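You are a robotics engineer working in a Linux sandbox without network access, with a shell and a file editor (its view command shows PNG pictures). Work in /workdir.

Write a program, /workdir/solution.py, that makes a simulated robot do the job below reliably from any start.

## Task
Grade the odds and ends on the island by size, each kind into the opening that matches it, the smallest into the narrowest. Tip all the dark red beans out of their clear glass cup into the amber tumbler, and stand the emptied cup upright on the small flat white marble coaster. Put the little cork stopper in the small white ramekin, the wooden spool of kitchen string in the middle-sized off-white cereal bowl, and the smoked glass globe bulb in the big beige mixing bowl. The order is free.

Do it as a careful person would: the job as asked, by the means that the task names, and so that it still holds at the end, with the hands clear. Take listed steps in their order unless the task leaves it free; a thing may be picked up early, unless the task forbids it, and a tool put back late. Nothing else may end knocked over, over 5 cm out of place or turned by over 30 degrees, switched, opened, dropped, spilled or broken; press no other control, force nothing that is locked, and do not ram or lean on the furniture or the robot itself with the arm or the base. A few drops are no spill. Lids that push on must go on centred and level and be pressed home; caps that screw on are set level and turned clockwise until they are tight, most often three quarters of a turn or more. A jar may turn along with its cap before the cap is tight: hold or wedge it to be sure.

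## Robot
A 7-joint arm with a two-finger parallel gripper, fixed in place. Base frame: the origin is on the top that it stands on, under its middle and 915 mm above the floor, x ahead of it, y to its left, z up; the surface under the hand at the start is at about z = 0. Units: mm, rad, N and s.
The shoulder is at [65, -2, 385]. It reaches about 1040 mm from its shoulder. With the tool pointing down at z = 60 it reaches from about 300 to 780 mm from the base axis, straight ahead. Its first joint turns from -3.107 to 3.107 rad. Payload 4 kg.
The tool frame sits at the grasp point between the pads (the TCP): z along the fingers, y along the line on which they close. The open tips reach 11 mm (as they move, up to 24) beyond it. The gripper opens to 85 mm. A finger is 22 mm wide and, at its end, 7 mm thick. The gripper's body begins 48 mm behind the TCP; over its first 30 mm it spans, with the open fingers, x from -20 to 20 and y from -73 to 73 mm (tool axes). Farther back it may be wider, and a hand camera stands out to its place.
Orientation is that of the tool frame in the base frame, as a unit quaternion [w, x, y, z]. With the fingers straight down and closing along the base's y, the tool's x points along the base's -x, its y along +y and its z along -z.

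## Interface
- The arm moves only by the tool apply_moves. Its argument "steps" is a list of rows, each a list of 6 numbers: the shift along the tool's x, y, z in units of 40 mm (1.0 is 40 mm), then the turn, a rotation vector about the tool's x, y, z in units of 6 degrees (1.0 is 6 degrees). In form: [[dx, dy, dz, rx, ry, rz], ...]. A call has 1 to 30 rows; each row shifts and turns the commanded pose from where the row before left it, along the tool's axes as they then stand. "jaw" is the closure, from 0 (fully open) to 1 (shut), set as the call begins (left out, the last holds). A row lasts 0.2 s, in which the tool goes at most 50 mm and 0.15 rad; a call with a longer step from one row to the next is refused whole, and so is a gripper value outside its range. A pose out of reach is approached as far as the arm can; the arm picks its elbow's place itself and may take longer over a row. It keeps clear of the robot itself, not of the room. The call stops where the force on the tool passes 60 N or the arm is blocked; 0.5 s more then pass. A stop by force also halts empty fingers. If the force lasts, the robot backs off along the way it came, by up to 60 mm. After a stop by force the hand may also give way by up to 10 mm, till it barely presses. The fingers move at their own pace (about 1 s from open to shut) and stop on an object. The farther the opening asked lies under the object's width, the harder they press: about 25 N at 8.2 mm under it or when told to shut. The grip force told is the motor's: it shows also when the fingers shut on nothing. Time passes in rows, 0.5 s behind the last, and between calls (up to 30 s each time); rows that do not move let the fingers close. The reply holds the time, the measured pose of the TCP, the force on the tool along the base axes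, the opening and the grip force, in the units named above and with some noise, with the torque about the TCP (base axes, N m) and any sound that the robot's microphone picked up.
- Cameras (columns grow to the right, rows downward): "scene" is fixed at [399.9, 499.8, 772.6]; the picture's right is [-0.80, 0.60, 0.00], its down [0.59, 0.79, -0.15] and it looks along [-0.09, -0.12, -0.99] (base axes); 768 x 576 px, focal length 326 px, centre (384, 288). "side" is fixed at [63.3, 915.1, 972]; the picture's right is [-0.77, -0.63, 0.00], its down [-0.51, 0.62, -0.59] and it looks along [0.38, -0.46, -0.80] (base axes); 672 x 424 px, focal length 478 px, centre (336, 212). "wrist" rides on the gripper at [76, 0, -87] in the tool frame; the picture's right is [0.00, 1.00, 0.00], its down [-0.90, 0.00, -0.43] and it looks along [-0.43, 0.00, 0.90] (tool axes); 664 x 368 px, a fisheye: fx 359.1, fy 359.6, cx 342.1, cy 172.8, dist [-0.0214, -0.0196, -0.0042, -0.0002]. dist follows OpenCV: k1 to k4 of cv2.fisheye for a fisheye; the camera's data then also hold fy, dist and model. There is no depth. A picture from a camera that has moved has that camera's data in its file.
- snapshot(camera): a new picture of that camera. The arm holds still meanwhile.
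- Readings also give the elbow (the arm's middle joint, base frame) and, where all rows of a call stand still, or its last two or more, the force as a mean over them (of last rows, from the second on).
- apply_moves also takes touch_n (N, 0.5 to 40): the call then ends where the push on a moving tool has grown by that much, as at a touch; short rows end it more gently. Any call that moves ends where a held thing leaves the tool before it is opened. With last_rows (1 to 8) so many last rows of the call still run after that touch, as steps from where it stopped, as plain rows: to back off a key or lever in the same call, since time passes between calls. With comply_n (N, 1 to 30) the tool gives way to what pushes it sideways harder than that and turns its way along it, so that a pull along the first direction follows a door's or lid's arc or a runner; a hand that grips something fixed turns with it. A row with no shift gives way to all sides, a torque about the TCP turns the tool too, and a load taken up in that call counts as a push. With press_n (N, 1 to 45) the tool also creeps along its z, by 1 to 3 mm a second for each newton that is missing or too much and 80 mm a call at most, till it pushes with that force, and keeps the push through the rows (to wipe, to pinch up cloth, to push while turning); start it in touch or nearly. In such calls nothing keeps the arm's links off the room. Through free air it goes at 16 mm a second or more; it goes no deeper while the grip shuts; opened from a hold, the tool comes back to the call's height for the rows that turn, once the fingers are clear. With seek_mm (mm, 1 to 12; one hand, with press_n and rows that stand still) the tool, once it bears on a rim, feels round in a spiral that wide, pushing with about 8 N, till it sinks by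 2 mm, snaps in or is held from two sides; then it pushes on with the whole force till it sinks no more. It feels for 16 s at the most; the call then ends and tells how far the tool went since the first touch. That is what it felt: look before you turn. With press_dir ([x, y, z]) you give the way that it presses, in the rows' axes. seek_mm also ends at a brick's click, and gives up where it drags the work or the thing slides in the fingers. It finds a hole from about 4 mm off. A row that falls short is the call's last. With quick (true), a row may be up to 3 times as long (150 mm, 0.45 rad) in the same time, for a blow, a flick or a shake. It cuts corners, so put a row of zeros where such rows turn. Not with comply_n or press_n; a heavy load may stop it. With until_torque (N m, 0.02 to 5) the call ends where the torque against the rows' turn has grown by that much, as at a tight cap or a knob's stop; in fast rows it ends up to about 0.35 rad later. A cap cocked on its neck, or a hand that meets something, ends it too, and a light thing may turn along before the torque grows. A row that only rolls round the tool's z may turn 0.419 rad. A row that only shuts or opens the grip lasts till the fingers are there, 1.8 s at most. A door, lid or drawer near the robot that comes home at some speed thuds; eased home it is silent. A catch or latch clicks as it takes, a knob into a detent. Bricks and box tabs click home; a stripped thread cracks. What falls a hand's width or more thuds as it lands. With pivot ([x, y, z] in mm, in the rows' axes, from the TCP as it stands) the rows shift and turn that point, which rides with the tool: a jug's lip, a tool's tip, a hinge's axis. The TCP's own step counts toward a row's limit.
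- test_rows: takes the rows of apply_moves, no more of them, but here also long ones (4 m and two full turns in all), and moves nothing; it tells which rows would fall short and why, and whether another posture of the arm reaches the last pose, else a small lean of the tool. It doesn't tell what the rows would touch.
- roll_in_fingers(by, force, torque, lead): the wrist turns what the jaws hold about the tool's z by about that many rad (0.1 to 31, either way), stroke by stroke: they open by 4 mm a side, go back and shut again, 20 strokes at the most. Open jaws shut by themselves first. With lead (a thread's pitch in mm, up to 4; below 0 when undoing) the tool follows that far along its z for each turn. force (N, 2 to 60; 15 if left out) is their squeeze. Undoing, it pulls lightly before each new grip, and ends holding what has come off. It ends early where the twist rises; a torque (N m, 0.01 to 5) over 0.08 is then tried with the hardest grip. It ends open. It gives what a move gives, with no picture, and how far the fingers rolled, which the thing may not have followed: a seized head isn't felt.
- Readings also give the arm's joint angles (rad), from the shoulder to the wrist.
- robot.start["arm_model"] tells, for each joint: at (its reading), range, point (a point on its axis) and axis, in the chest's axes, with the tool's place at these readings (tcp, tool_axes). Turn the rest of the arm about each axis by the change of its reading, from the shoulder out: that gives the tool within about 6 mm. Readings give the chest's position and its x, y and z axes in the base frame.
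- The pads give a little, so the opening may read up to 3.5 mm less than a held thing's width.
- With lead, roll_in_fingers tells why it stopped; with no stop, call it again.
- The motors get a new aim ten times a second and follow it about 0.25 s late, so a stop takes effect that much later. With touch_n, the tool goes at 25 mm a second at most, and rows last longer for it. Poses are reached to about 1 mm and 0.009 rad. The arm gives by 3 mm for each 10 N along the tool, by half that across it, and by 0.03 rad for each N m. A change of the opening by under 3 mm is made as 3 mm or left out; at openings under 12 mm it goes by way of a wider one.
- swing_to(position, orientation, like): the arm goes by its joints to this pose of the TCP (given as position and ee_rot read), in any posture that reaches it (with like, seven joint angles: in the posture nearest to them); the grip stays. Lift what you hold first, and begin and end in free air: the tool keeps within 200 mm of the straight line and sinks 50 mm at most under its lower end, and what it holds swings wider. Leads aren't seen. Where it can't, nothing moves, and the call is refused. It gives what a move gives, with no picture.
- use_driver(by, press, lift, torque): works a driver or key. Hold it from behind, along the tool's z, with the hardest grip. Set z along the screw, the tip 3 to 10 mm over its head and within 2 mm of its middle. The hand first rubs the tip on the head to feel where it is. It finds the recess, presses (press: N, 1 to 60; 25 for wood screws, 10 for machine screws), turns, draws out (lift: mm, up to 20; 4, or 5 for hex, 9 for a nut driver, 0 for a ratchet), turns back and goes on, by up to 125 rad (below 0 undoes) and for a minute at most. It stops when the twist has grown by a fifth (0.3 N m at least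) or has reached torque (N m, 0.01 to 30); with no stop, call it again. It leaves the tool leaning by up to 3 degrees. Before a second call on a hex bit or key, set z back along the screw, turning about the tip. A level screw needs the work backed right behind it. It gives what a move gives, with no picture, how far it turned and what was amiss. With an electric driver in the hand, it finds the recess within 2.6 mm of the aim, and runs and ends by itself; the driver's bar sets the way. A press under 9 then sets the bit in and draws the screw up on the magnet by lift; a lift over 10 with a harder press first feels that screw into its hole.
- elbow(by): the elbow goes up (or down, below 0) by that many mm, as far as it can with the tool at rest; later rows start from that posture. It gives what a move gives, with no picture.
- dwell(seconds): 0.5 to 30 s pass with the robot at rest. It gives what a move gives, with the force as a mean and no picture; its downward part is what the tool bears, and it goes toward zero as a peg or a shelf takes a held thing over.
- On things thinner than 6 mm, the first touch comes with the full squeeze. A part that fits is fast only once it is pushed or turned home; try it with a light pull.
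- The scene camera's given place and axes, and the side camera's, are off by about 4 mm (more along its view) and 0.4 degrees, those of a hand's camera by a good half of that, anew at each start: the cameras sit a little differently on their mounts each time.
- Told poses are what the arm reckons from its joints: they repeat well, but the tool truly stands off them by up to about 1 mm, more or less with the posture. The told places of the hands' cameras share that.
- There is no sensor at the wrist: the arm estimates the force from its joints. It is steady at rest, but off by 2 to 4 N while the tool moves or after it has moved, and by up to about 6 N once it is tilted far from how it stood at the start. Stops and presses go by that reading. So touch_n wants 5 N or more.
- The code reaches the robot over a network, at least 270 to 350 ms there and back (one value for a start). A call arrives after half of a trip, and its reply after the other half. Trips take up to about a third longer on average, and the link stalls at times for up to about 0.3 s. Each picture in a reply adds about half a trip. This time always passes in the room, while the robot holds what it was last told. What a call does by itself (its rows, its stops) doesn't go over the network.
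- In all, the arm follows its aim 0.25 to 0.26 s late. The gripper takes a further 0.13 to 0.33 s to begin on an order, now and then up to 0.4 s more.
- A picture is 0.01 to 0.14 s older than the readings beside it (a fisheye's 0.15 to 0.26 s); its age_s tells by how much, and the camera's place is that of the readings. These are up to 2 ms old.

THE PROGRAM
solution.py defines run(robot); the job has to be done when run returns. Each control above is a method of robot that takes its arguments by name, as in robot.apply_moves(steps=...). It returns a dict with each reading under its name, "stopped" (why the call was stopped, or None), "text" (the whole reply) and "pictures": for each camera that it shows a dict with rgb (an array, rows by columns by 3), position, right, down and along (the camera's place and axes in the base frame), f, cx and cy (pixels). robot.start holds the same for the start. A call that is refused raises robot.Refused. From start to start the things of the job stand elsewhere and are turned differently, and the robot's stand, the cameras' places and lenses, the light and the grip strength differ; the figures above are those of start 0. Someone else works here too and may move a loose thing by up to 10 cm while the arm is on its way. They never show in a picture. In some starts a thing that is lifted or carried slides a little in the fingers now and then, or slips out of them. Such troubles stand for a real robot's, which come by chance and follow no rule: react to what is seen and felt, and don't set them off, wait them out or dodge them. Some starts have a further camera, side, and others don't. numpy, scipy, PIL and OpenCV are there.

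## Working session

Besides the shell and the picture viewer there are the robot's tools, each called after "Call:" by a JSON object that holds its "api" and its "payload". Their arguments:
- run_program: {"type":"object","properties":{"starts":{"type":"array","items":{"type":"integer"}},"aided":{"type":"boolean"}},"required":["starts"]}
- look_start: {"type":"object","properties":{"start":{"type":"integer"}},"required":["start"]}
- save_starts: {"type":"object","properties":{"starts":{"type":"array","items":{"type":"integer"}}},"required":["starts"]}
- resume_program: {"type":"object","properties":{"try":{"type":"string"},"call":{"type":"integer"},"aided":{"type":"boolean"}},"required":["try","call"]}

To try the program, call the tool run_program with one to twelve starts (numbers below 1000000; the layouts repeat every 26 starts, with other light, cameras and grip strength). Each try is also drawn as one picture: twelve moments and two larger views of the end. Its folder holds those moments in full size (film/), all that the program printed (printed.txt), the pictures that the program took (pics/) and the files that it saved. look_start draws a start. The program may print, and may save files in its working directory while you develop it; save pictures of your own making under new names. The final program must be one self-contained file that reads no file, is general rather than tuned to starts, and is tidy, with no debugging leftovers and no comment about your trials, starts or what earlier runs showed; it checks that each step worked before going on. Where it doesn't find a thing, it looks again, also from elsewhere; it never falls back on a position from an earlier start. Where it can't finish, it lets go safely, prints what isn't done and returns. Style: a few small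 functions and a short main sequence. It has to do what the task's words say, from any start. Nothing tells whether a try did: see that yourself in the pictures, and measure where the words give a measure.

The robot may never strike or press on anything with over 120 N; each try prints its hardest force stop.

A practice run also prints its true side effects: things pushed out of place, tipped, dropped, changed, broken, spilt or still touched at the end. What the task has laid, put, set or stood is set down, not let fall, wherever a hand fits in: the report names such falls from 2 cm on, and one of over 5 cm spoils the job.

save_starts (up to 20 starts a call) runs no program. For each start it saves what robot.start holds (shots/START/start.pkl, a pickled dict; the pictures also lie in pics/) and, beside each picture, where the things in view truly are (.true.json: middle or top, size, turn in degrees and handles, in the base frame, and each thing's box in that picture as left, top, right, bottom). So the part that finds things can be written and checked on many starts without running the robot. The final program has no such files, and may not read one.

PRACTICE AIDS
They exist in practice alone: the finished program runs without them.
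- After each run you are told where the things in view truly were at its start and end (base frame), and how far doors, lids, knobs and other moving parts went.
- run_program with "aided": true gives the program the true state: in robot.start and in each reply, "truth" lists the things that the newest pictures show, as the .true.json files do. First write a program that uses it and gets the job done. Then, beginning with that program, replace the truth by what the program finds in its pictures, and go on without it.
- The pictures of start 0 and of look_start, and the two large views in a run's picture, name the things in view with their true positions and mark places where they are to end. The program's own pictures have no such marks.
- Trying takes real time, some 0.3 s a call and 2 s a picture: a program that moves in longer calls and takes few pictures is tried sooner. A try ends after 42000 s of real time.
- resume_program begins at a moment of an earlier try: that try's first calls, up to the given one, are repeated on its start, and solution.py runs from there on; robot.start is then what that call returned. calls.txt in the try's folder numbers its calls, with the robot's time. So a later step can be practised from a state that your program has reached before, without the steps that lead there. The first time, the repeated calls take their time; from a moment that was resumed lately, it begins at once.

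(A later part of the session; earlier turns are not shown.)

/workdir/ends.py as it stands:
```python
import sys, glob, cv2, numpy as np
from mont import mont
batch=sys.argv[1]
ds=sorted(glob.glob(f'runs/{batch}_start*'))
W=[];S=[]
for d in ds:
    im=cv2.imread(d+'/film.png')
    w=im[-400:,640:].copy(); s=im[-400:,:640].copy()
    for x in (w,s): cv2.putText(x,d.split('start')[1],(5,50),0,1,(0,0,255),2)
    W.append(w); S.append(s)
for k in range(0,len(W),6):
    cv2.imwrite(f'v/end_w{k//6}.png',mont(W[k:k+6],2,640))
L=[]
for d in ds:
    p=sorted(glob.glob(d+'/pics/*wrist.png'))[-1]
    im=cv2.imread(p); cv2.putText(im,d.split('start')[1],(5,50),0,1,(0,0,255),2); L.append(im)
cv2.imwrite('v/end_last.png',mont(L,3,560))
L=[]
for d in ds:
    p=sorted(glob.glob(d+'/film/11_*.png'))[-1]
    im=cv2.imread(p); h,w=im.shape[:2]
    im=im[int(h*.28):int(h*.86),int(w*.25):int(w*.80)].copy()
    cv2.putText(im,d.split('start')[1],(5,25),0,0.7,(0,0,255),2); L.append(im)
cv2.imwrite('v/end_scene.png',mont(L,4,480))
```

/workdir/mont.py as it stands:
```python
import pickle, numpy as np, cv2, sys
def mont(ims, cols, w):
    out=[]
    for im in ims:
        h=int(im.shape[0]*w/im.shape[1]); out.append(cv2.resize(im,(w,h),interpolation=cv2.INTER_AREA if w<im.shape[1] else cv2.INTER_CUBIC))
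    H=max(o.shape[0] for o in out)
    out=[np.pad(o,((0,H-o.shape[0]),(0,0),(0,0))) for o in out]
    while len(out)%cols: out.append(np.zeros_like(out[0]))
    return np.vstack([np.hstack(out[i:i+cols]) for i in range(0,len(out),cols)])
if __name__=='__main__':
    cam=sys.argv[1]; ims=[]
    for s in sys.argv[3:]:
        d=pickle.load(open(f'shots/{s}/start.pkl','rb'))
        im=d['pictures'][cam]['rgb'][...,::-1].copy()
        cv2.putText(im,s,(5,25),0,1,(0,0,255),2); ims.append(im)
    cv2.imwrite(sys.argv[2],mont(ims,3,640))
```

View /workdir/v/end_scene.png

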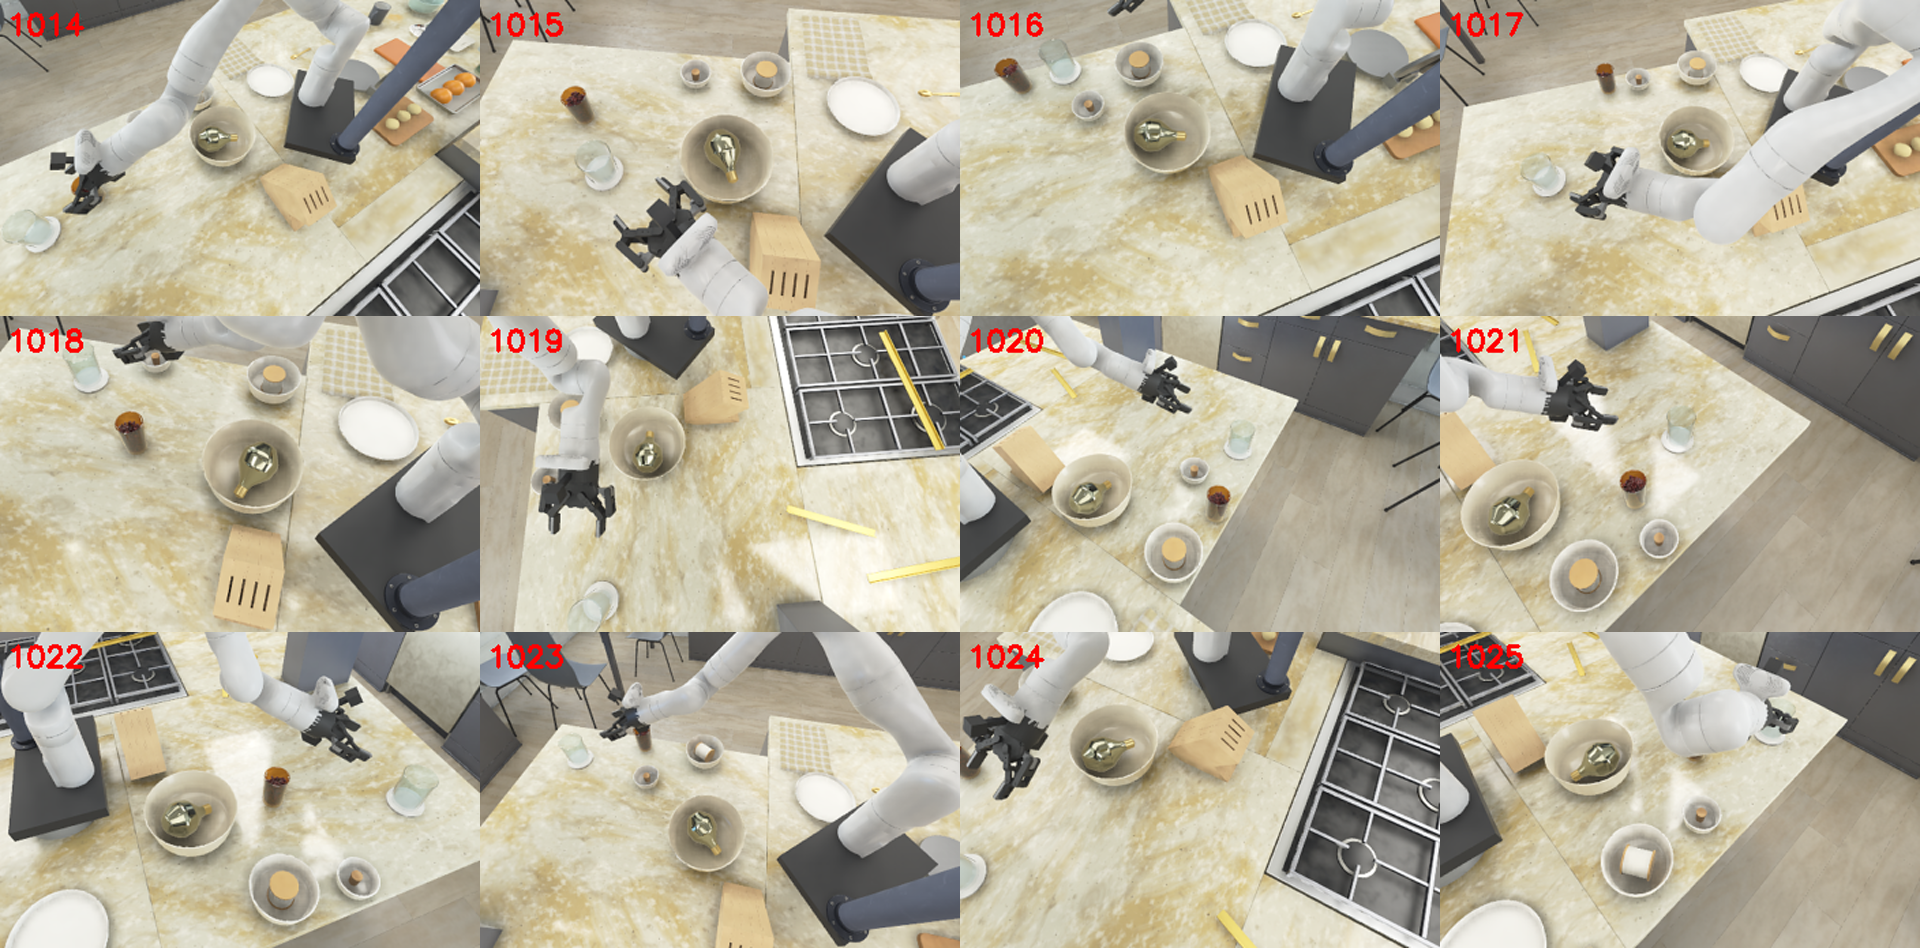

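Call:
{"api": "run_program", "payload": {"starts": [1026,1027,1028,1029,1030,1031,1032,1033,1034,1035,1036,1037]}}

```text
start 1026: the program ran to its end; ended at 374 s after 184 calls; force stops 0; side effects: none; picture: runs/038_start1026/film.png
truly, at the start (base frame, mm): bean cup middle [493.0, 457.0, 50.0], turned 4.0 degrees; amber tumbler middle [846.0, 511.0, 50.0], turned -20.0 degrees; marble coaster middle [709.0, 618.0, 4.0], turned -31.0 degrees; cork stopper middle [617.0, 438.0, 17.0], turned -44.0 degrees; ramekin middle [555.0, 294.0, 20.0], turned 50.0 degrees; kitchen string spool middle [355.0, 503.0, 30.0], turned -155.0 degrees; cereal bowl middle [426.0, 63.0, 30.0], turned 120.0 degrees; smoked globe bulb middle [273.0, 662.0, 44.0], turned -31.0 degrees; mixing bowl middle [319.0, 318.0, 45.0], turned -41.0 degrees; slotted wooden block middle [86.0, 363.0, 85.0], turned -41.0 degrees
truly, at the end (base frame, mm): bean cup middle [708.0, 619.0, 58.0], turned 42.0 degrees; amber tumbler middle [846.0, 511.0, 50.0], turned -20.0 degrees; marble coaster middle [709.0, 618.0, 4.0], turned -31.0 degrees; cork stopper middle [555.0, 294.0, 24.0], turned -132.0 degrees; ramekin middle [555.0, 294.0, 20.0], turned 50.0 degrees; kitchen string spool middle [425.0, 63.0, 37.0], turned 168.0 degrees; cereal bowl middle [426.0, 63.0, 30.0], turned 120.0 degrees; smoked globe bulb middle [337.0, 313.0, 53.0], turned 15.0 degrees; mixing bowl middle [319.0, 318.0, 45.0], turned -41.0 degrees
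truly, parts that move: baking cabinet right drawer slides from 0 (shut) to 460 (open) mm: 0 at the start, 0 to 0 on the way, 0 at the end

start 1027: the program ran to its end; ended at 455 s after 177 calls; force stops 0; side effects: none; picture: runs/038_start1027/film.png
truly, at the start (base frame, mm): bean cup middle [522.0, 633.0, 50.0], turned -137.0 degrees; amber tumbler middle [733.0, 228.0, 50.0], turned -49.0 degrees; marble coaster middle [603.0, 500.0, 4.0], turned -86.0 degrees; cork stopper middle [618.0, 244.0, 17.0], turned -126.0 degrees; ramekin middle [612.0, 100.0, 20.0], turned 125.0 degrees; kitchen string spool middle [501.0, 422.0, 30.0], turned 93.0 degrees; cereal bowl middle [492.0, 24.0, 30.0], turned 41.0 degrees; smoked globe bulb middle [340.0, 594.0, 44.0], turned -37.0 degrees; mixing bowl middle [354.0, 164.0, 45.0], turned 40.0 degrees; slotted wooden block middle [123.0, 316.0, 85.0], turned -47.0 degrees
truly, at the end (base frame, mm): bean cup middle [603.0, 499.0, 58.0], turned -149.0 degrees; amber tumbler middle [733.0, 228.0, 50.0], turned -49.0 degrees; marble coaster middle [603.0, 500.0, 4.0], turned -86.0 degrees; cork stopper middle [612.0, 101.0, 24.0], turned -159.0 degrees; ramekin middle [612.0, 100.0, 20.0], turned 125.0 degrees; kitchen string spool middle [493.0, 24.0, 37.0], turned 48.0 degrees; cereal bowl middle [492.0, 24.0, 30.0], turned 41.0 degrees; smoked globe bulb middle [361.0, 151.0, 51.0], turned 33.0 degrees; mixing bowl middle [354.0, 164.0, 45.0], turned 40.0 degrees; slotted wooden block middle [123.0, 316.0, 85.0], turned -47.0 degrees
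truly, parts that move: baking cabinet right drawer slides from 0 (shut) to 460 (open) mm: 0 at the start, 0 to 0 on the way, 0 at the end
spool: the spool is not where it was
bean cup: there are still beans in the cup

start 1028: the program ran to its end; ended at 325 s after 125 calls; force stops 0; side effects: none; picture: runs/038_start1028/film.png
truly, at the start (base frame, mm): bean cup middle [728.0, 18.0, 50.0], turned -18.0 degrees; amber tumbler middle [435.0, -289.0, 50.0], turned 13.0 degrees; marble coaster middle [868.0, -384.0, 4.0], turned 113.0 degrees; cork stopper middle [501.0, -230.0, 17.0], turned -92.0 degrees; ramekin middle [533.0, -416.0, 20.0], turned -107.0 degrees; kitchen string spool middle [434.0, 66.0, 30.0], turned 94.0 degrees; cereal bowl middle [313.0, -397.0, 30.0], turned 85.0 degrees; smoked globe bulb middle [560.0, 157.0, 44.0], turned -79.0 degrees; mixing bowl middle [339.0, -111.0, 45.0], turned -89.0 degrees
truly, at the end (base frame, mm): bean cup middle [870.0, -385.0, 58.0], turned -63.0 degrees; amber tumbler middle [435.0, -289.0, 50.0], turned 13.0 degrees; marble coaster middle [868.0, -384.0, 4.0], turned 113.0 degrees; cork stopper middle [533.0, -417.0, 24.0], turned -46.0 degrees; ramekin middle [533.0, -416.0, 20.0], turned -107.0 degrees; kitchen string spool middle [312.0, -398.0, 37.0], turned 10.0 degrees; cereal bowl middle [313.0, -397.0, 30.0], turned 85.0 degrees; smoked globe bulb middle [332.0, -110.0, 51.0], turned -150.0 degrees; mixing bowl middle [339.0, -111.0, 45.0], turned -89.0 degrees
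truly, parts that move: baking cabinet right drawer slides from 0 (shut) to 460 (open) mm: 0 at the start, 0 to 0 on the way, 0 at the end

start 1029: the program ran to its end; ended at 313 s after 124 calls; force stops 0; side effects: none; picture: runs/038_start1029/film.png
truly, at the start (base frame, mm): bean cup middle [704.0, 455.0, 50.0], turned -148.0 degrees; amber tumbler middle [624.0, 324.0, 50.0], turned 53.0 degrees; marble coaster middle [748.0, 257.0, 4.0], turned -162.0 degrees; cork stopper middle [579.0, 422.0, 17.0], turned 59.0 degrees; ramekin middle [489.0, 173.0, 20.0], turned 43.0 degrees; kitchen string spool middle [366.0, 474.0, 30.0], turned 111.0 degrees; cereal bowl middle [462.0, -8.0, 30.0], turned -112.0 degrees; smoked globe bulb middle [276.0, 619.0, 44.0], turned -31.0 degrees; mixing bowl middle [323.0, 275.0, 45.0], turned -41.0 degrees
truly, at the end (base frame, mm): bean cup middle [750.0, 257.0, 58.0], turned -43.0 degrees; amber tumbler middle [624.0, 324.0, 50.0], turned 53.0 degrees; marble coaster middle [748.0, 257.0, 4.0], turned -162.0 degrees; cork stopper middle [489.0, 174.0, 24.0], turned 102.0 degrees; ramekin middle [489.0, 173.0, 20.0], turned 43.0 degrees; kitchen string spool middle [462.0, -10.0, 37.0], turned 53.0 degrees; cereal bowl middle [462.0, -8.0, 30.0], turned -112.0 degrees; smoked globe bulb middle [337.0, 272.0, 51.0], turned 48.0 degrees; mixing bowl middle [323.0, 275.0, 45.0], turned -41.0 degrees
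truly, parts that move: baking cabinet right drawer slides from 0 (shut) to 460 (open) mm: 0 at the start, 0 to 0 on the way, 0 at the end

start 1030: the program ran to its end; ended at 312 s after 124 calls; force stops 0; side effects: none; picture: runs/038_start1030/film.png
truly, at the start (base frame, mm): bean cup middle [622.0, 412.0, 50.0], turned 127.0 degrees; amber tumbler middle [723.0, 230.0, 50.0], turned 113.0 degrees; marble coaster middle [722.0, 484.0, 4.0], turned -33.0 degrees; cork stopper middle [479.0, 397.0, 17.0], turned 103.0 degrees; ramekin middle [519.0, 214.0, 20.0], turned -138.0 degrees; kitchen string spool middle [339.0, 467.0, 30.0], turned 56.0 degrees; cereal bowl middle [391.0, -2.0, 30.0], turned -48.0 degrees; smoked globe bulb middle [296.0, 610.0, 44.0], turned -38.0 degrees; mixing bowl middle [300.0, 262.0, 45.0], turned -48.0 degrees; slotted wooden block middle [74.0, 336.0, 85.0], turned -48.0 degrees
truly, at the end (base frame, mm): bean cup middle [722.0, 484.0, 58.0], turned 126.0 degrees; amber tumbler middle [723.0, 230.0, 50.0], turned 113.0 degrees; marble coaster middle [722.0, 484.0, 4.0], turned -33.0 degrees; cork stopper middle [519.0, 214.0, 24.0], turned 85.0 degrees; ramekin middle [519.0, 214.0, 20.0], turned -138.0 degrees; kitchen string spool middle [391.0, -2.0, 37.0], turned -4.0 degrees; cereal bowl middle [391.0, -2.0, 30.0], turned -48.0 degrees; smoked globe bulb middle [315.0, 260.0, 51.0], turned 48.0 degrees; mixing bowl middle [300.0, 262.0, 45.0], turned -48.0 degrees
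truly, parts that move: baking cabinet right drawer slides from 0 (shut) to 460 (open) mm: 0 at the start, 0 to 0 on the way, 0 at the end

start 1031: the program ran to its end; ended at 311 s after 122 calls; force stops 0; side effects: none; picture: runs/038_start1031/film.png
truly, at the start (base frame, mm): bean cup middle [783.0, 577.0, 50.0], turned -178.0 degrees; amber tumbler middle [863.0, 368.0, 50.0], turned -63.0 degrees; marble coaster middle [711.0, 423.0, 4.0], turned -126.0 degrees; cork stopper middle [585.0, 341.0, 17.0], turned 41.0 degrees; ramekin middle [706.0, 240.0, 20.0], turned 67.0 degrees; kitchen string spool middle [568.0, 487.0, 30.0], turned 14.0 degrees; cereal bowl middle [518.0, 82.0, 30.0], turned 3.0 degrees; smoked globe bulb middle [286.0, 613.0, 44.0], turned -29.0 degrees; mixing bowl middle [346.0, 271.0, 45.0], turned -39.0 degrees; slotted wooden block middle [111.0, 308.0, 85.0], turned -39.0 degrees
truly, at the end (base frame, mm): bean cup middle [708.0, 423.0, 58.0], turned -158.0 degrees; amber tumbler middle [863.0, 368.0, 50.0], turned -63.0 degrees; marble coaster middle [711.0, 423.0, 4.0], turned -126.0 degrees; cork stopper middle [705.0, 241.0, 24.0], turned 29.0 degrees; ramekin middle [706.0, 240.0, 20.0], turned 67.0 degrees; kitchen string spool middle [517.0, 81.0, 37.0], turned -15.0 degrees; cereal bowl middle [518.0, 82.0, 30.0], turned 3.0 degrees; smoked globe bulb middle [350.0, 263.0, 51.0], turned -14.0 degrees; mixing bowl middle [346.0, 271.0, 45.0], turned -39.0 degrees
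truly, parts that move: baking cabinet right drawer slides from 0 (shut) to 460 (open) mm: 0 at the start, 0 to 0 on the way, 0 at the end

start 1032: the program ran to its end; ended at 330 s after 122 calls; force stops 0; side effects: none; picture: runs/038_start1032/film.png
truly, at the start (base frame, mm): bean cup middle [674.0, 637.0, 50.0], turned -98.0 degrees; amber tumbler middle [865.0, 359.0, 50.0], turned 37.0 degrees; marble coaster middle [781.0, 536.0, 4.0], turned 53.0 degrees; cork stopper middle [646.0, 420.0, 17.0], turned -59.0 degrees; ramekin middle [567.0, 466.0, 20.0], turned 132.0 degrees; kitchen string spool middle [464.0, 729.0, 30.0], turned -40.0 degrees; cereal bowl middle [510.0, 64.0, 30.0], turned -14.0 degrees; smoked globe bulb middle [334.0, 668.0, 44.0], turned -36.0 degrees; mixing bowl middle [376.0, 293.0, 45.0], turned 44.0 degrees
truly, at the end (base frame, mm): bean cup middle [781.0, 535.0, 58.0], turned -88.0 degrees; amber tumbler middle [865.0, 359.0, 50.0], turned 37.0 degrees; marble coaster middle [781.0, 536.0, 4.0], turned 53.0 degrees; cork stopper middle [567.0, 468.0, 24.0], turned 18.0 degrees; ramekin middle [567.0, 466.0, 20.0], turned 132.0 degrees; kitchen string spool middle [509.0, 63.0, 37.0], turned -56.0 degrees; cereal bowl middle [510.0, 64.0, 30.0], turned -14.0 degrees; smoked globe bulb middle [386.0, 291.0, 51.0], turned 46.0 degrees; mixing bowl middle [376.0, 293.0, 45.0], turned 44.0 degrees
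truly, parts that move: baking cabinet right drawer slides from 0 (shut) to 460 (open) mm: 0 at the start, 0 to 0 on the way, 0 at the end

start 1033: the program ran to its end; ended at 322 s after 122 calls; force stops 0; side effects: none; picture: runs/038_start1033/film.png
truly, at the start (base frame, mm): bean cup middle [571.0, 291.0, 50.0], turned -126.0 degrees; amber tumbler middle [792.0, 171.0, 50.0], turned -138.0 degrees; marble coaster middle [878.0, 465.0, 4.0], turned -78.0 degrees; cork stopper middle [770.0, 236.0, 17.0], turned 144.0 degrees; ramekin middle [642.0, 129.0, 20.0], turned 160.0 degrees; kitchen string spool middle [466.0, 480.0, 30.0], turned -9.0 degrees; cereal bowl middle [464.0, 38.0, 30.0], turned -38.0 degrees; smoked globe bulb middle [358.0, 590.0, 44.0], turned -41.0 degrees; mixing bowl middle [349.0, 243.0, 45.0], turned -50.0 degrees
truly, at the end (base frame, mm): bean cup middle [876.0, 465.0, 58.0], turned -166.0 degrees; amber tumbler middle [792.0, 171.0, 50.0], turned -138.0 degrees; marble coaster middle [878.0, 465.0, 4.0], turned -78.0 degrees; cork stopper middle [642.0, 131.0, 24.0], turned -162.0 degrees; ramekin middle [642.0, 129.0, 20.0], turned 160.0 degrees; kitchen string spool middle [464.0, 37.0, 37.0], turned -54.0 degrees; cereal bowl middle [464.0, 38.0, 30.0], turned -38.0 degrees; smoked globe bulb middle [364.0, 239.0, 51.0], turned 43.0 degrees; mixing bowl middle [349.0, 243.0, 45.0], turned -50.0 degrees
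truly, parts that move: baking cabinet right drawer slides from 0 (shut) to 460 (open) mm: 0 at the start, 0 to 0 on the way, 0 at the end

start 1034: the program ran to its end; ended at 319 s after 120 calls; force stops 0; side effects: none; picture: runs/038_start1034/film.png
truly, at the start (base frame, mm): bean cup middle [654.0, 470.0, 50.0], turned -77.0 degrees; amber tumbler middle [758.0, 384.0, 50.0], turned 140.0 degrees; marble coaster middle [825.0, 491.0, 4.0], turned 48.0 degrees; cork stopper middle [370.0, 491.0, 17.0], turned 84.0 degrees; ramekin middle [649.0, 135.0, 20.0], turned -54.0 degrees; kitchen string spool middle [558.0, 619.0, 30.0], turned 76.0 degrees; cereal bowl middle [496.0, 49.0, 30.0], turned 164.0 degrees; smoked globe bulb middle [322.0, 616.0, 44.0], turned -39.0 degrees; mixing bowl middle [341.0, 247.0, 45.0], turned 37.0 degrees
truly, at the end (base frame, mm): bean cup middle [826.0, 490.0, 58.0], turned -94.0 degrees; amber tumbler middle [758.0, 384.0, 50.0], turned 140.0 degrees; marble coaster middle [825.0, 491.0, 4.0], turned 48.0 degrees; cork stopper middle [650.0, 135.0, 24.0], turned 39.0 degrees; ramekin middle [649.0, 135.0, 20.0], turned -54.0 degrees; kitchen string spool middle [494.0, 49.0, 37.0], turned -20.0 degrees; cereal bowl middle [496.0, 49.0, 30.0], turned 164.0 degrees; smoked globe bulb middle [355.0, 243.0, 51.0], turned 44.0 degrees; mixing bowl middle [341.0, 247.0, 45.0], turned 37.0 degrees

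start 1035: the program ran to its end; ended at 320 s after 125 calls; force stops 0; side effects: none; picture: runs/038_start1035/film.png
truly, at the start (base frame, mm): bean cup middle [637.0, 785.0, 50.0], turned 43.0 degrees; amber tumbler middle [599.0, 353.0, 50.0], turned -35.0 degrees; marble coaster middle [567.0, 661.0, 4.0], turned 79.0 degrees; cork stopper middle [677.0, 393.0, 17.0], turned 129.0 degrees; ramekin middle [558.0, 240.0, 20.0], turned -39.0 degrees; kitchen string spool middle [474.0, 455.0, 30.0], turned -24.0 degrees; cereal bowl middle [437.0, 124.0, 30.0], turned -121.0 degrees; smoked globe bulb middle [230.0, 684.0, 44.0], turned -31.0 degrees; mixing bowl middle [310.0, 312.0, 45.0], turned 42.0 degrees; slotted wooden block middle [47.0, 383.0, 85.0], turned -41.0 degrees
truly, at the end (base frame, mm): bean cup middle [567.0, 662.0, 58.0], turned 42.0 degrees; amber tumbler middle [599.0, 353.0, 50.0], turned -35.0 degrees; marble coaster middle [567.0, 661.0, 4.0], turned 79.0 degrees; cork stopper middle [558.0, 240.0, 24.0], turned 91.0 degrees; ramekin middle [558.0, 240.0, 20.0], turned -39.0 degrees; kitchen string spool middle [436.0, 124.0, 37.0], turned -47.0 degrees; cereal bowl middle [437.0, 124.0, 30.0], turned -121.0 degrees; smoked globe bulb middle [325.0, 310.0, 51.0], turned 55.0 degrees; mixing bowl middle [310.0, 312.0, 45.0], turned 42.0 degrees
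truly, parts that move: baking cabinet right drawer slides from 0 (shut) to 460 (open) mm: 0 at the start, 0 to 0 on the way, 0 at the end

start 1036: the program ran to its end; ended at 310 s after 122 calls; force stops 0; side effects: none; picture: runs/038_start1036/film.png
truly, at the start (base frame, mm): bean cup middle [662.0, 709.0, 50.0], turned 140.0 degrees; amber tumbler middle [825.0, 523.0, 50.0], turned 51.0 degrees; marble coaster middle [909.0, 403.0, 4.0], turned 5.0 degrees; cork stopper middle [642.0, 530.0, 17.0], turned 114.0 degrees; ramekin middle [625.0, 222.0, 20.0], turned 4.0 degrees; kitchen string spool middle [435.0, 524.0, 30.0], turned 178.0 degrees; cereal bowl middle [539.0, 78.0, 30.0], turned 141.0 degrees; smoked globe bulb middle [355.0, 649.0, 44.0], turned -38.0 degrees; mixing bowl middle [329.0, 210.0, 45.0], turned -122.0 degrees; slotted wooden block middle [136.0, 373.0, 85.0], turned -48.0 degrees
truly, at the end (base frame, mm): bean cup middle [909.0, 403.0, 58.0], turned 115.0 degrees; amber tumbler middle [825.0, 523.0, 50.0], turned 51.0 degrees; marble coaster middle [909.0, 403.0, 4.0], turned 5.0 degrees; cork stopper middle [625.0, 222.0, 24.0], turned 92.0 degrees; ramekin middle [625.0, 222.0, 20.0], turned 4.0 degrees; kitchen string spool middle [538.0, 78.0, 37.0], turned 132.0 degrees; cereal bowl middle [539.0, 78.0, 30.0], turned 141.0 degrees; smoked globe bulb middle [319.0, 199.0, 51.0], turned -65.0 degrees; mixing bowl middle [329.0, 210.0, 45.0], turned -122.0 degrees
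truly, parts that move: baking cabinet right drawer slides from 0 (shut) to 460 (open) mm: 0 at the start, 0 to 0 on the way, 0 at the end

start 1037: the program ran to its end; ended at 309 s after 123 calls; force stops 0; side effects: none; picture: runs/038_start1037/film.png
truly, at the start (base frame, mm): bean cup middle [501.0, 388.0, 50.0], turned 110.0 degrees; amber tumbler middle [823.0, 320.0, 50.0], turned 58.0 degrees; marble coaster middle [662.0, 464.0, 4.0], turned -44.0 degrees; cork stopper middle [501.0, 245.0, 17.0], turned -40.0 degrees; ramekin middle [623.0, 198.0, 20.0], turned 12.0 degrees; kitchen string spool middle [492.0, 650.0, 30.0], turned -18.0 degrees; cereal bowl middle [451.0, 135.0, 30.0], turned -39.0 degrees; smoked globe bulb middle [321.0, 651.0, 44.0], turned -37.0 degrees; mixing bowl middle [334.0, 304.0, 45.0], turned -47.0 degrees
truly, at the end (base frame, mm): bean cup middle [662.0, 464.0, 58.0], turned 68.0 degrees; amber tumbler middle [823.0, 320.0, 50.0], turned 58.0 degrees; marble coaster middle [662.0, 464.0, 4.0], turned -44.0 degrees; cork stopper middle [624.0, 199.0, 24.0], turned -50.0 degrees; ramekin middle [623.0, 198.0, 20.0], turned 12.0 degrees; kitchen string spool middle [451.0, 134.0, 37.0], turned -55.0 degrees; cereal bowl middle [451.0, 135.0, 30.0], turned -39.0 degrees; smoked globe bulb middle [340.0, 297.0, 51.0], turned 7.0 degrees; mixing bowl middle [334.0, 304.0, 45.0], turned -47.0 degrees
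```

```bash
cd /workdir && python ends.py 038; ls runs/038_start1027/pics/*wrist.png | tail -14; ls runs/037_start1020/pics/*wrist.png | tail -18; cat runs/038_start1026/calls.txt | cut -c1-110 | sed -n 60,190p
```

```text
runs/038_start1027/pics/139_wrist.png
runs/038_start1027/pics/142_wrist.png
runs/038_start1027/pics/144_wrist.png
runs/038_start1027/pics/148_wrist.png
runs/038_start1027/pics/152_wrist.png
runs/038_start1027/pics/155_wrist.png
runs/038_start1027/pics/171_wrist.png
runs/038_start1027/pics/174_wrist.png
runs/038_start1027/pics/177_wrist.png
runs/038_start1027/pics/181_wrist.png
runs/038_start1027/pics/184_wrist.png
runs/038_start1027/pics/200_wrist.png
runs/038_start1027/pics/202_wrist.png
runs/038_start1027/pics/208_wrist.png
runs/037_start1020/pics/124_wrist.png
runs/037_start1020/pics/126_wrist.png
runs/037_start1020/pics/131_wrist.png
runs/037_start1020/pics/136_wrist.png
runs/037_start1020/pics/140_wrist.png
runs/037_start1020/pics/158_wrist.png
runs/037_start1020/pics/160_wrist.png
runs/037_start1020/pics/166_wrist.png
runs/037_start1020/pics/168_wrist.png
runs/037_start1020/pics/170_wrist.png
runs/037_start1020/pics/175_wrist.png
runs/037_start1020/pics/177_wrist.png
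runs/037_start1020/pics/180_wrist.png
runs/037_start1020/pics/185_wrist.png
runs/037_start1020/pics/188_wrist.png
runs/037_start1020/pics/205_wrist.png
runs/037_start1020/pics/207_wrist.png
runs/037_start1020/pics/213_wrist.png
60 134.9 s apply_moves
61 135.2 s snapshot
62 139.5 s apply_moves
63 139.8 s snapshot
64 141.3 s apply_moves
65 145.7 s apply_moves
66 147.1 s apply_moves
67 149.3 s apply_moves
68 149.7 s snapshot
69 155.5 s apply_moves
70 156.9 s elbow
71 157.2 s snapshot
72 158.9 s apply_moves
73 159.2 s snapshot
74 162.9 s apply_moves
75 164.6 s apply_moves
76 166.9 s apply_moves
77 171.2 s apply_moves
78 171.6 s snapshot
79 175.8 s apply_moves
80 176.2 s snapshot
81 177.5 s apply_moves
82 182.1 s apply_moves
83 183.6 s apply_moves
84 185.8 s apply_moves
85 186.2 s snapshot
86 194.7 s apply_moves
87 196.6 s elbow
88 196.9 s snapshot
89 199.1 s apply_moves
90 199.4 s snapshot
91 203.2 s apply_moves
92 205.1 s apply_moves
93 208.6 s apply_moves
94 209.1 s snapshot
95 216.9 s apply_moves
96 219.1 s apply_moves
97 220.9 s apply_moves
98 222.3 s apply_moves
99 222.6 s snapshot
100 226.1 s apply_moves
101 227.9 s apply_moves
102 229.6 s apply_moves
103 231.2 s apply_moves
104 232.8 s apply_moves
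105 234.1 s apply_moves
106 234.4 s snapshot
107 237.6 s apply_moves
108 239.4 s apply_moves
109 241.1 s apply_moves
110 242.8 s apply_moves
111 244.4 s apply_moves
112 246.1 s apply_moves
113 247.9 s apply_moves
114 249.6 s apply_moves
115 251.2 s apply_moves
116 252.9 s apply_moves
117 254.5 s apply_moves
118 256.2 s apply_moves
119 257.9 s apply_moves
120 259.6 s apply_moves
121 261.3 s apply_moves
122 263.1 s apply_moves
123 264.8 s apply_moves
124 266.6 s apply_moves
125 268.2 s apply_moves
126 269.9 s apply_moves
127 271.5 s apply_moves
128 273.2 s apply_moves
129 274.8 s apply_moves
130 276.6 s apply_moves
131 278.3 s apply_moves
132 280.0 s apply_moves
133 281.7 s apply_moves
134 283.4 s apply_moves
135 285.0 s apply_moves
136 286.8 s apply_moves
137 288.4 s apply_moves
138 290.1 s apply_moves
139 291.8 s apply_moves
140 293.4 s apply_moves
141 295.1 s apply_moves
142 296.8 s apply_moves
143 298.5 s apply_moves
144 300.2 s apply_moves
145 301.8 s apply_moves
146 303.6 s apply_moves
147 305.2 s apply_moves
148 307.0 s apply_moves
149 308.6 s apply_moves
150 310.3 s apply_moves
151 311.9 s apply_moves
152 313.6 s apply_moves
153 315.3 s apply_moves
154 316.9 s apply_moves
155 318.6 s apply_moves
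156 320.2 s apply_moves
157 321.9 s apply_moves
158 323.6 s apply_moves
159 325.2 s apply_moves
160 326.8 s apply_moves
161 328.4 s apply_moves
162 330.1 s apply_moves
163 331.8 s apply_moves
164 333.4 s apply_moves
165 335.2 s apply_moves
166 337.5 s dwell
167 339.2 s apply_moves
168 340.8 s apply_moves
169 342.5 s apply_moves
170 344.2 s apply_moves
171 345.9 s apply_moves
172 348.0 s elbow
173 351.4 s apply_moves
174 351.7 s snapshot
175 356.0 s apply_moves
176 356.4 s snapshot
177 358.2 s apply_moves
178 362.8 s apply_moves
179 364.2 s apply_moves
180 366.7 s apply_moves
181 367.0 s snapshot
182 369.0 s apply_moves
183 372.4 s apply_moves
184 373.5 s apply_moves
```

View /workdir/v/end_last.png

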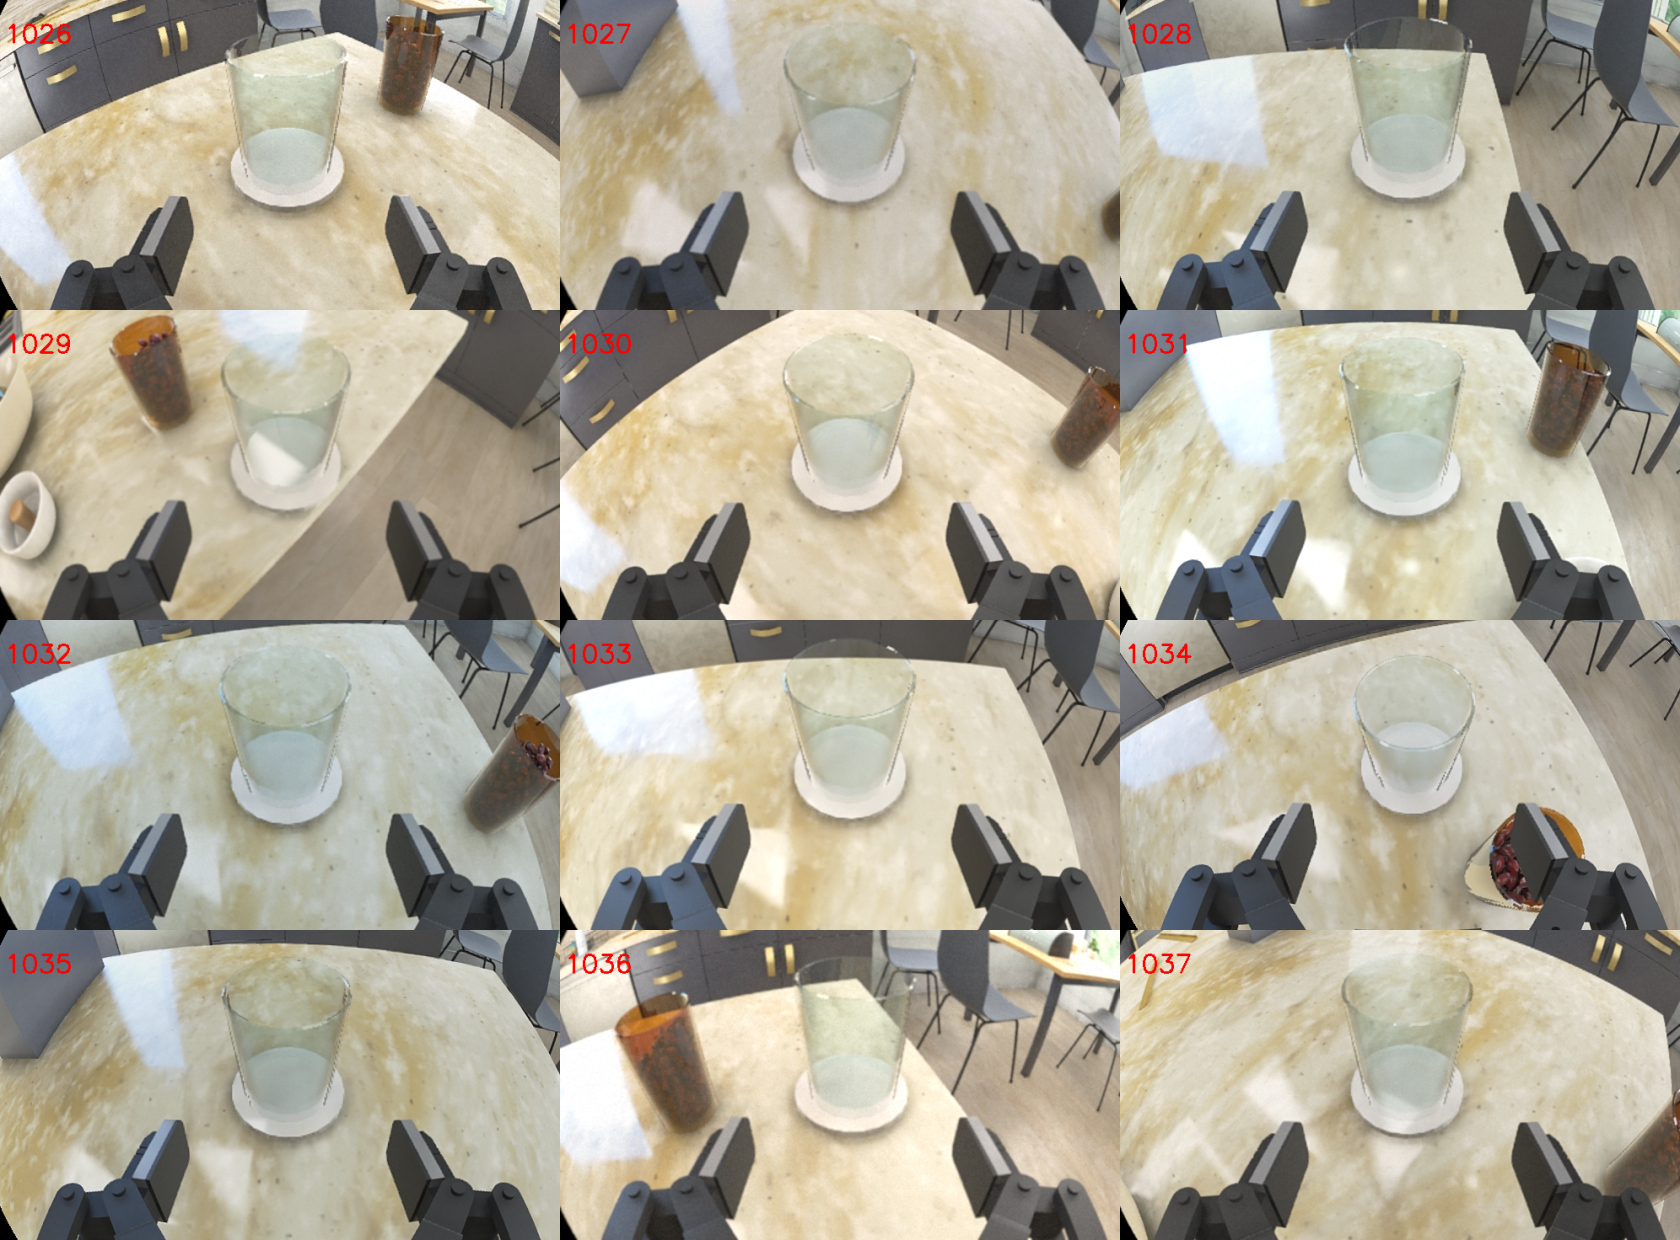

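View /workdir/v/end_scene.png

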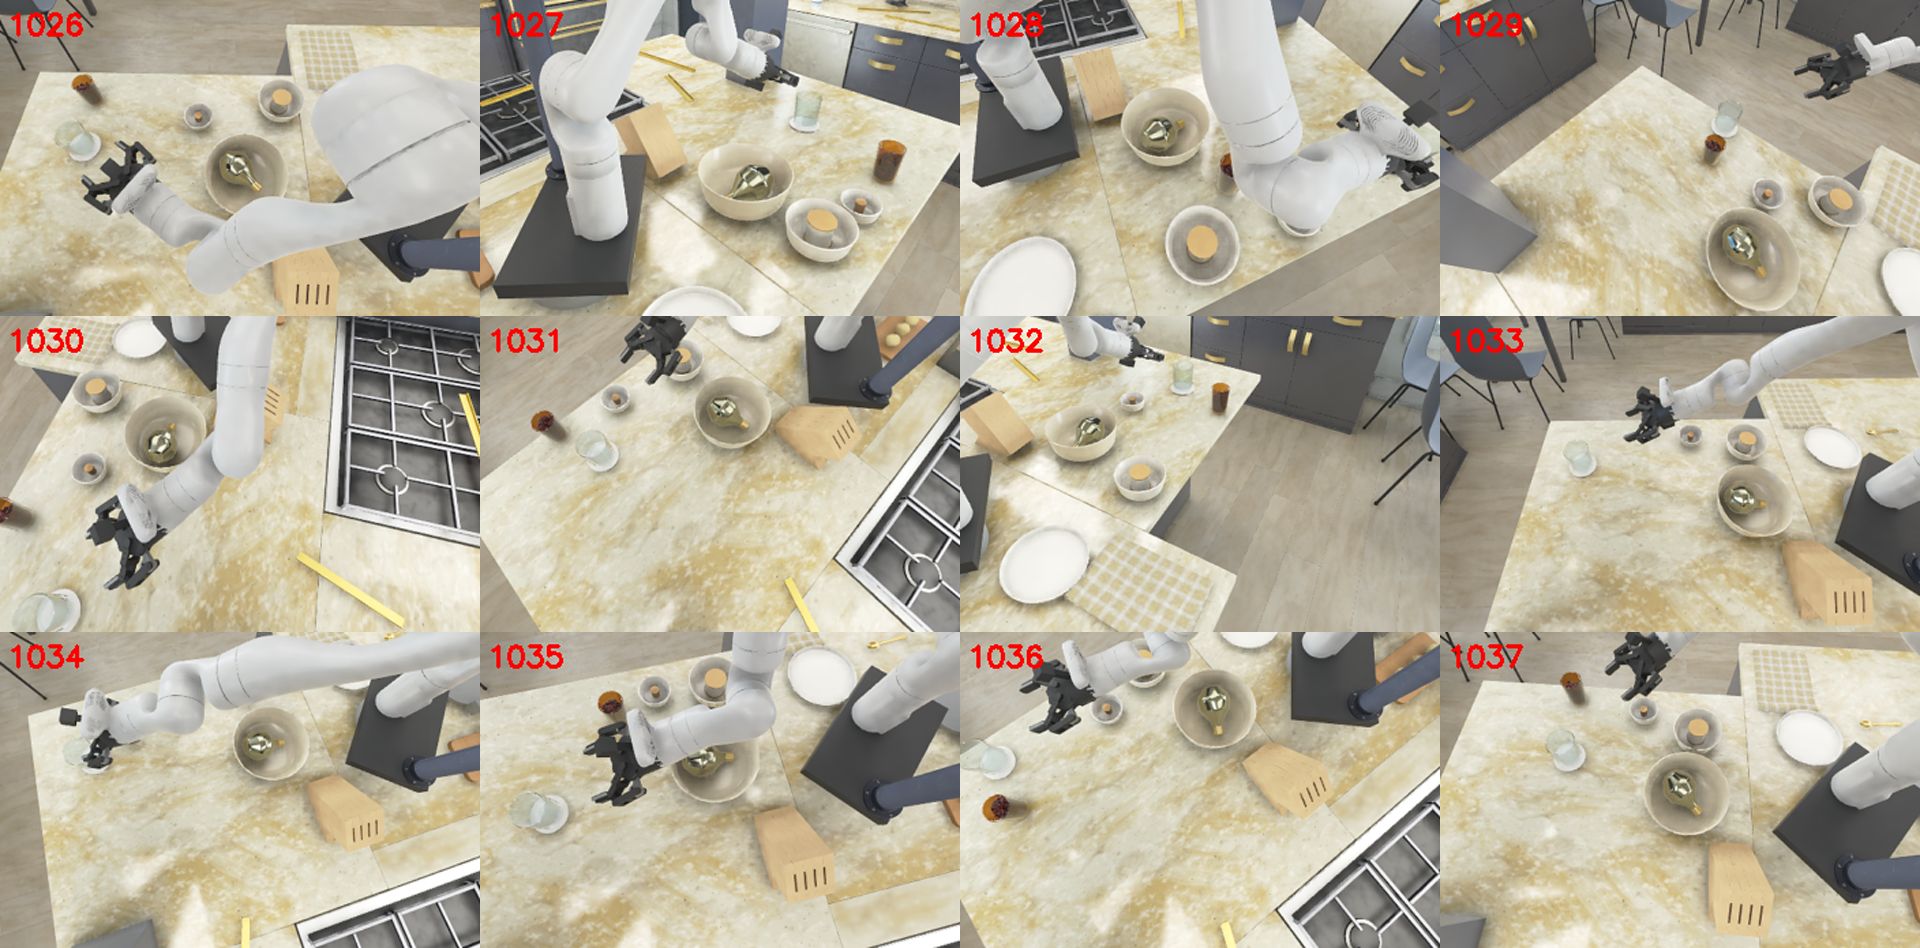

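```bash
cd /workdir && python - <<'EOF'
import cv2
from mont import mont
ps=['runs/038_start1027/pics/171_wrist.png','runs/038_start1027/pics/174_wrist.png','runs/038_start1027/pics/202_wrist.png','runs/037_start1020/pics/160_wrist.png','runs/037_start1020/pics/177_wrist.png','runs/037_start1020/pics/207_wrist.png']
L=[]
for p in ps:
    im=cv2.imread(p); cv2.putText(im,p[14:18]+' '+p[-13:-10],(5,30),0,0.8,(0,0,255),2); L.append(im)
cv2.imwrite('v/a.png',mont(L,3,600))
EOF
```

```text
(no output)
```

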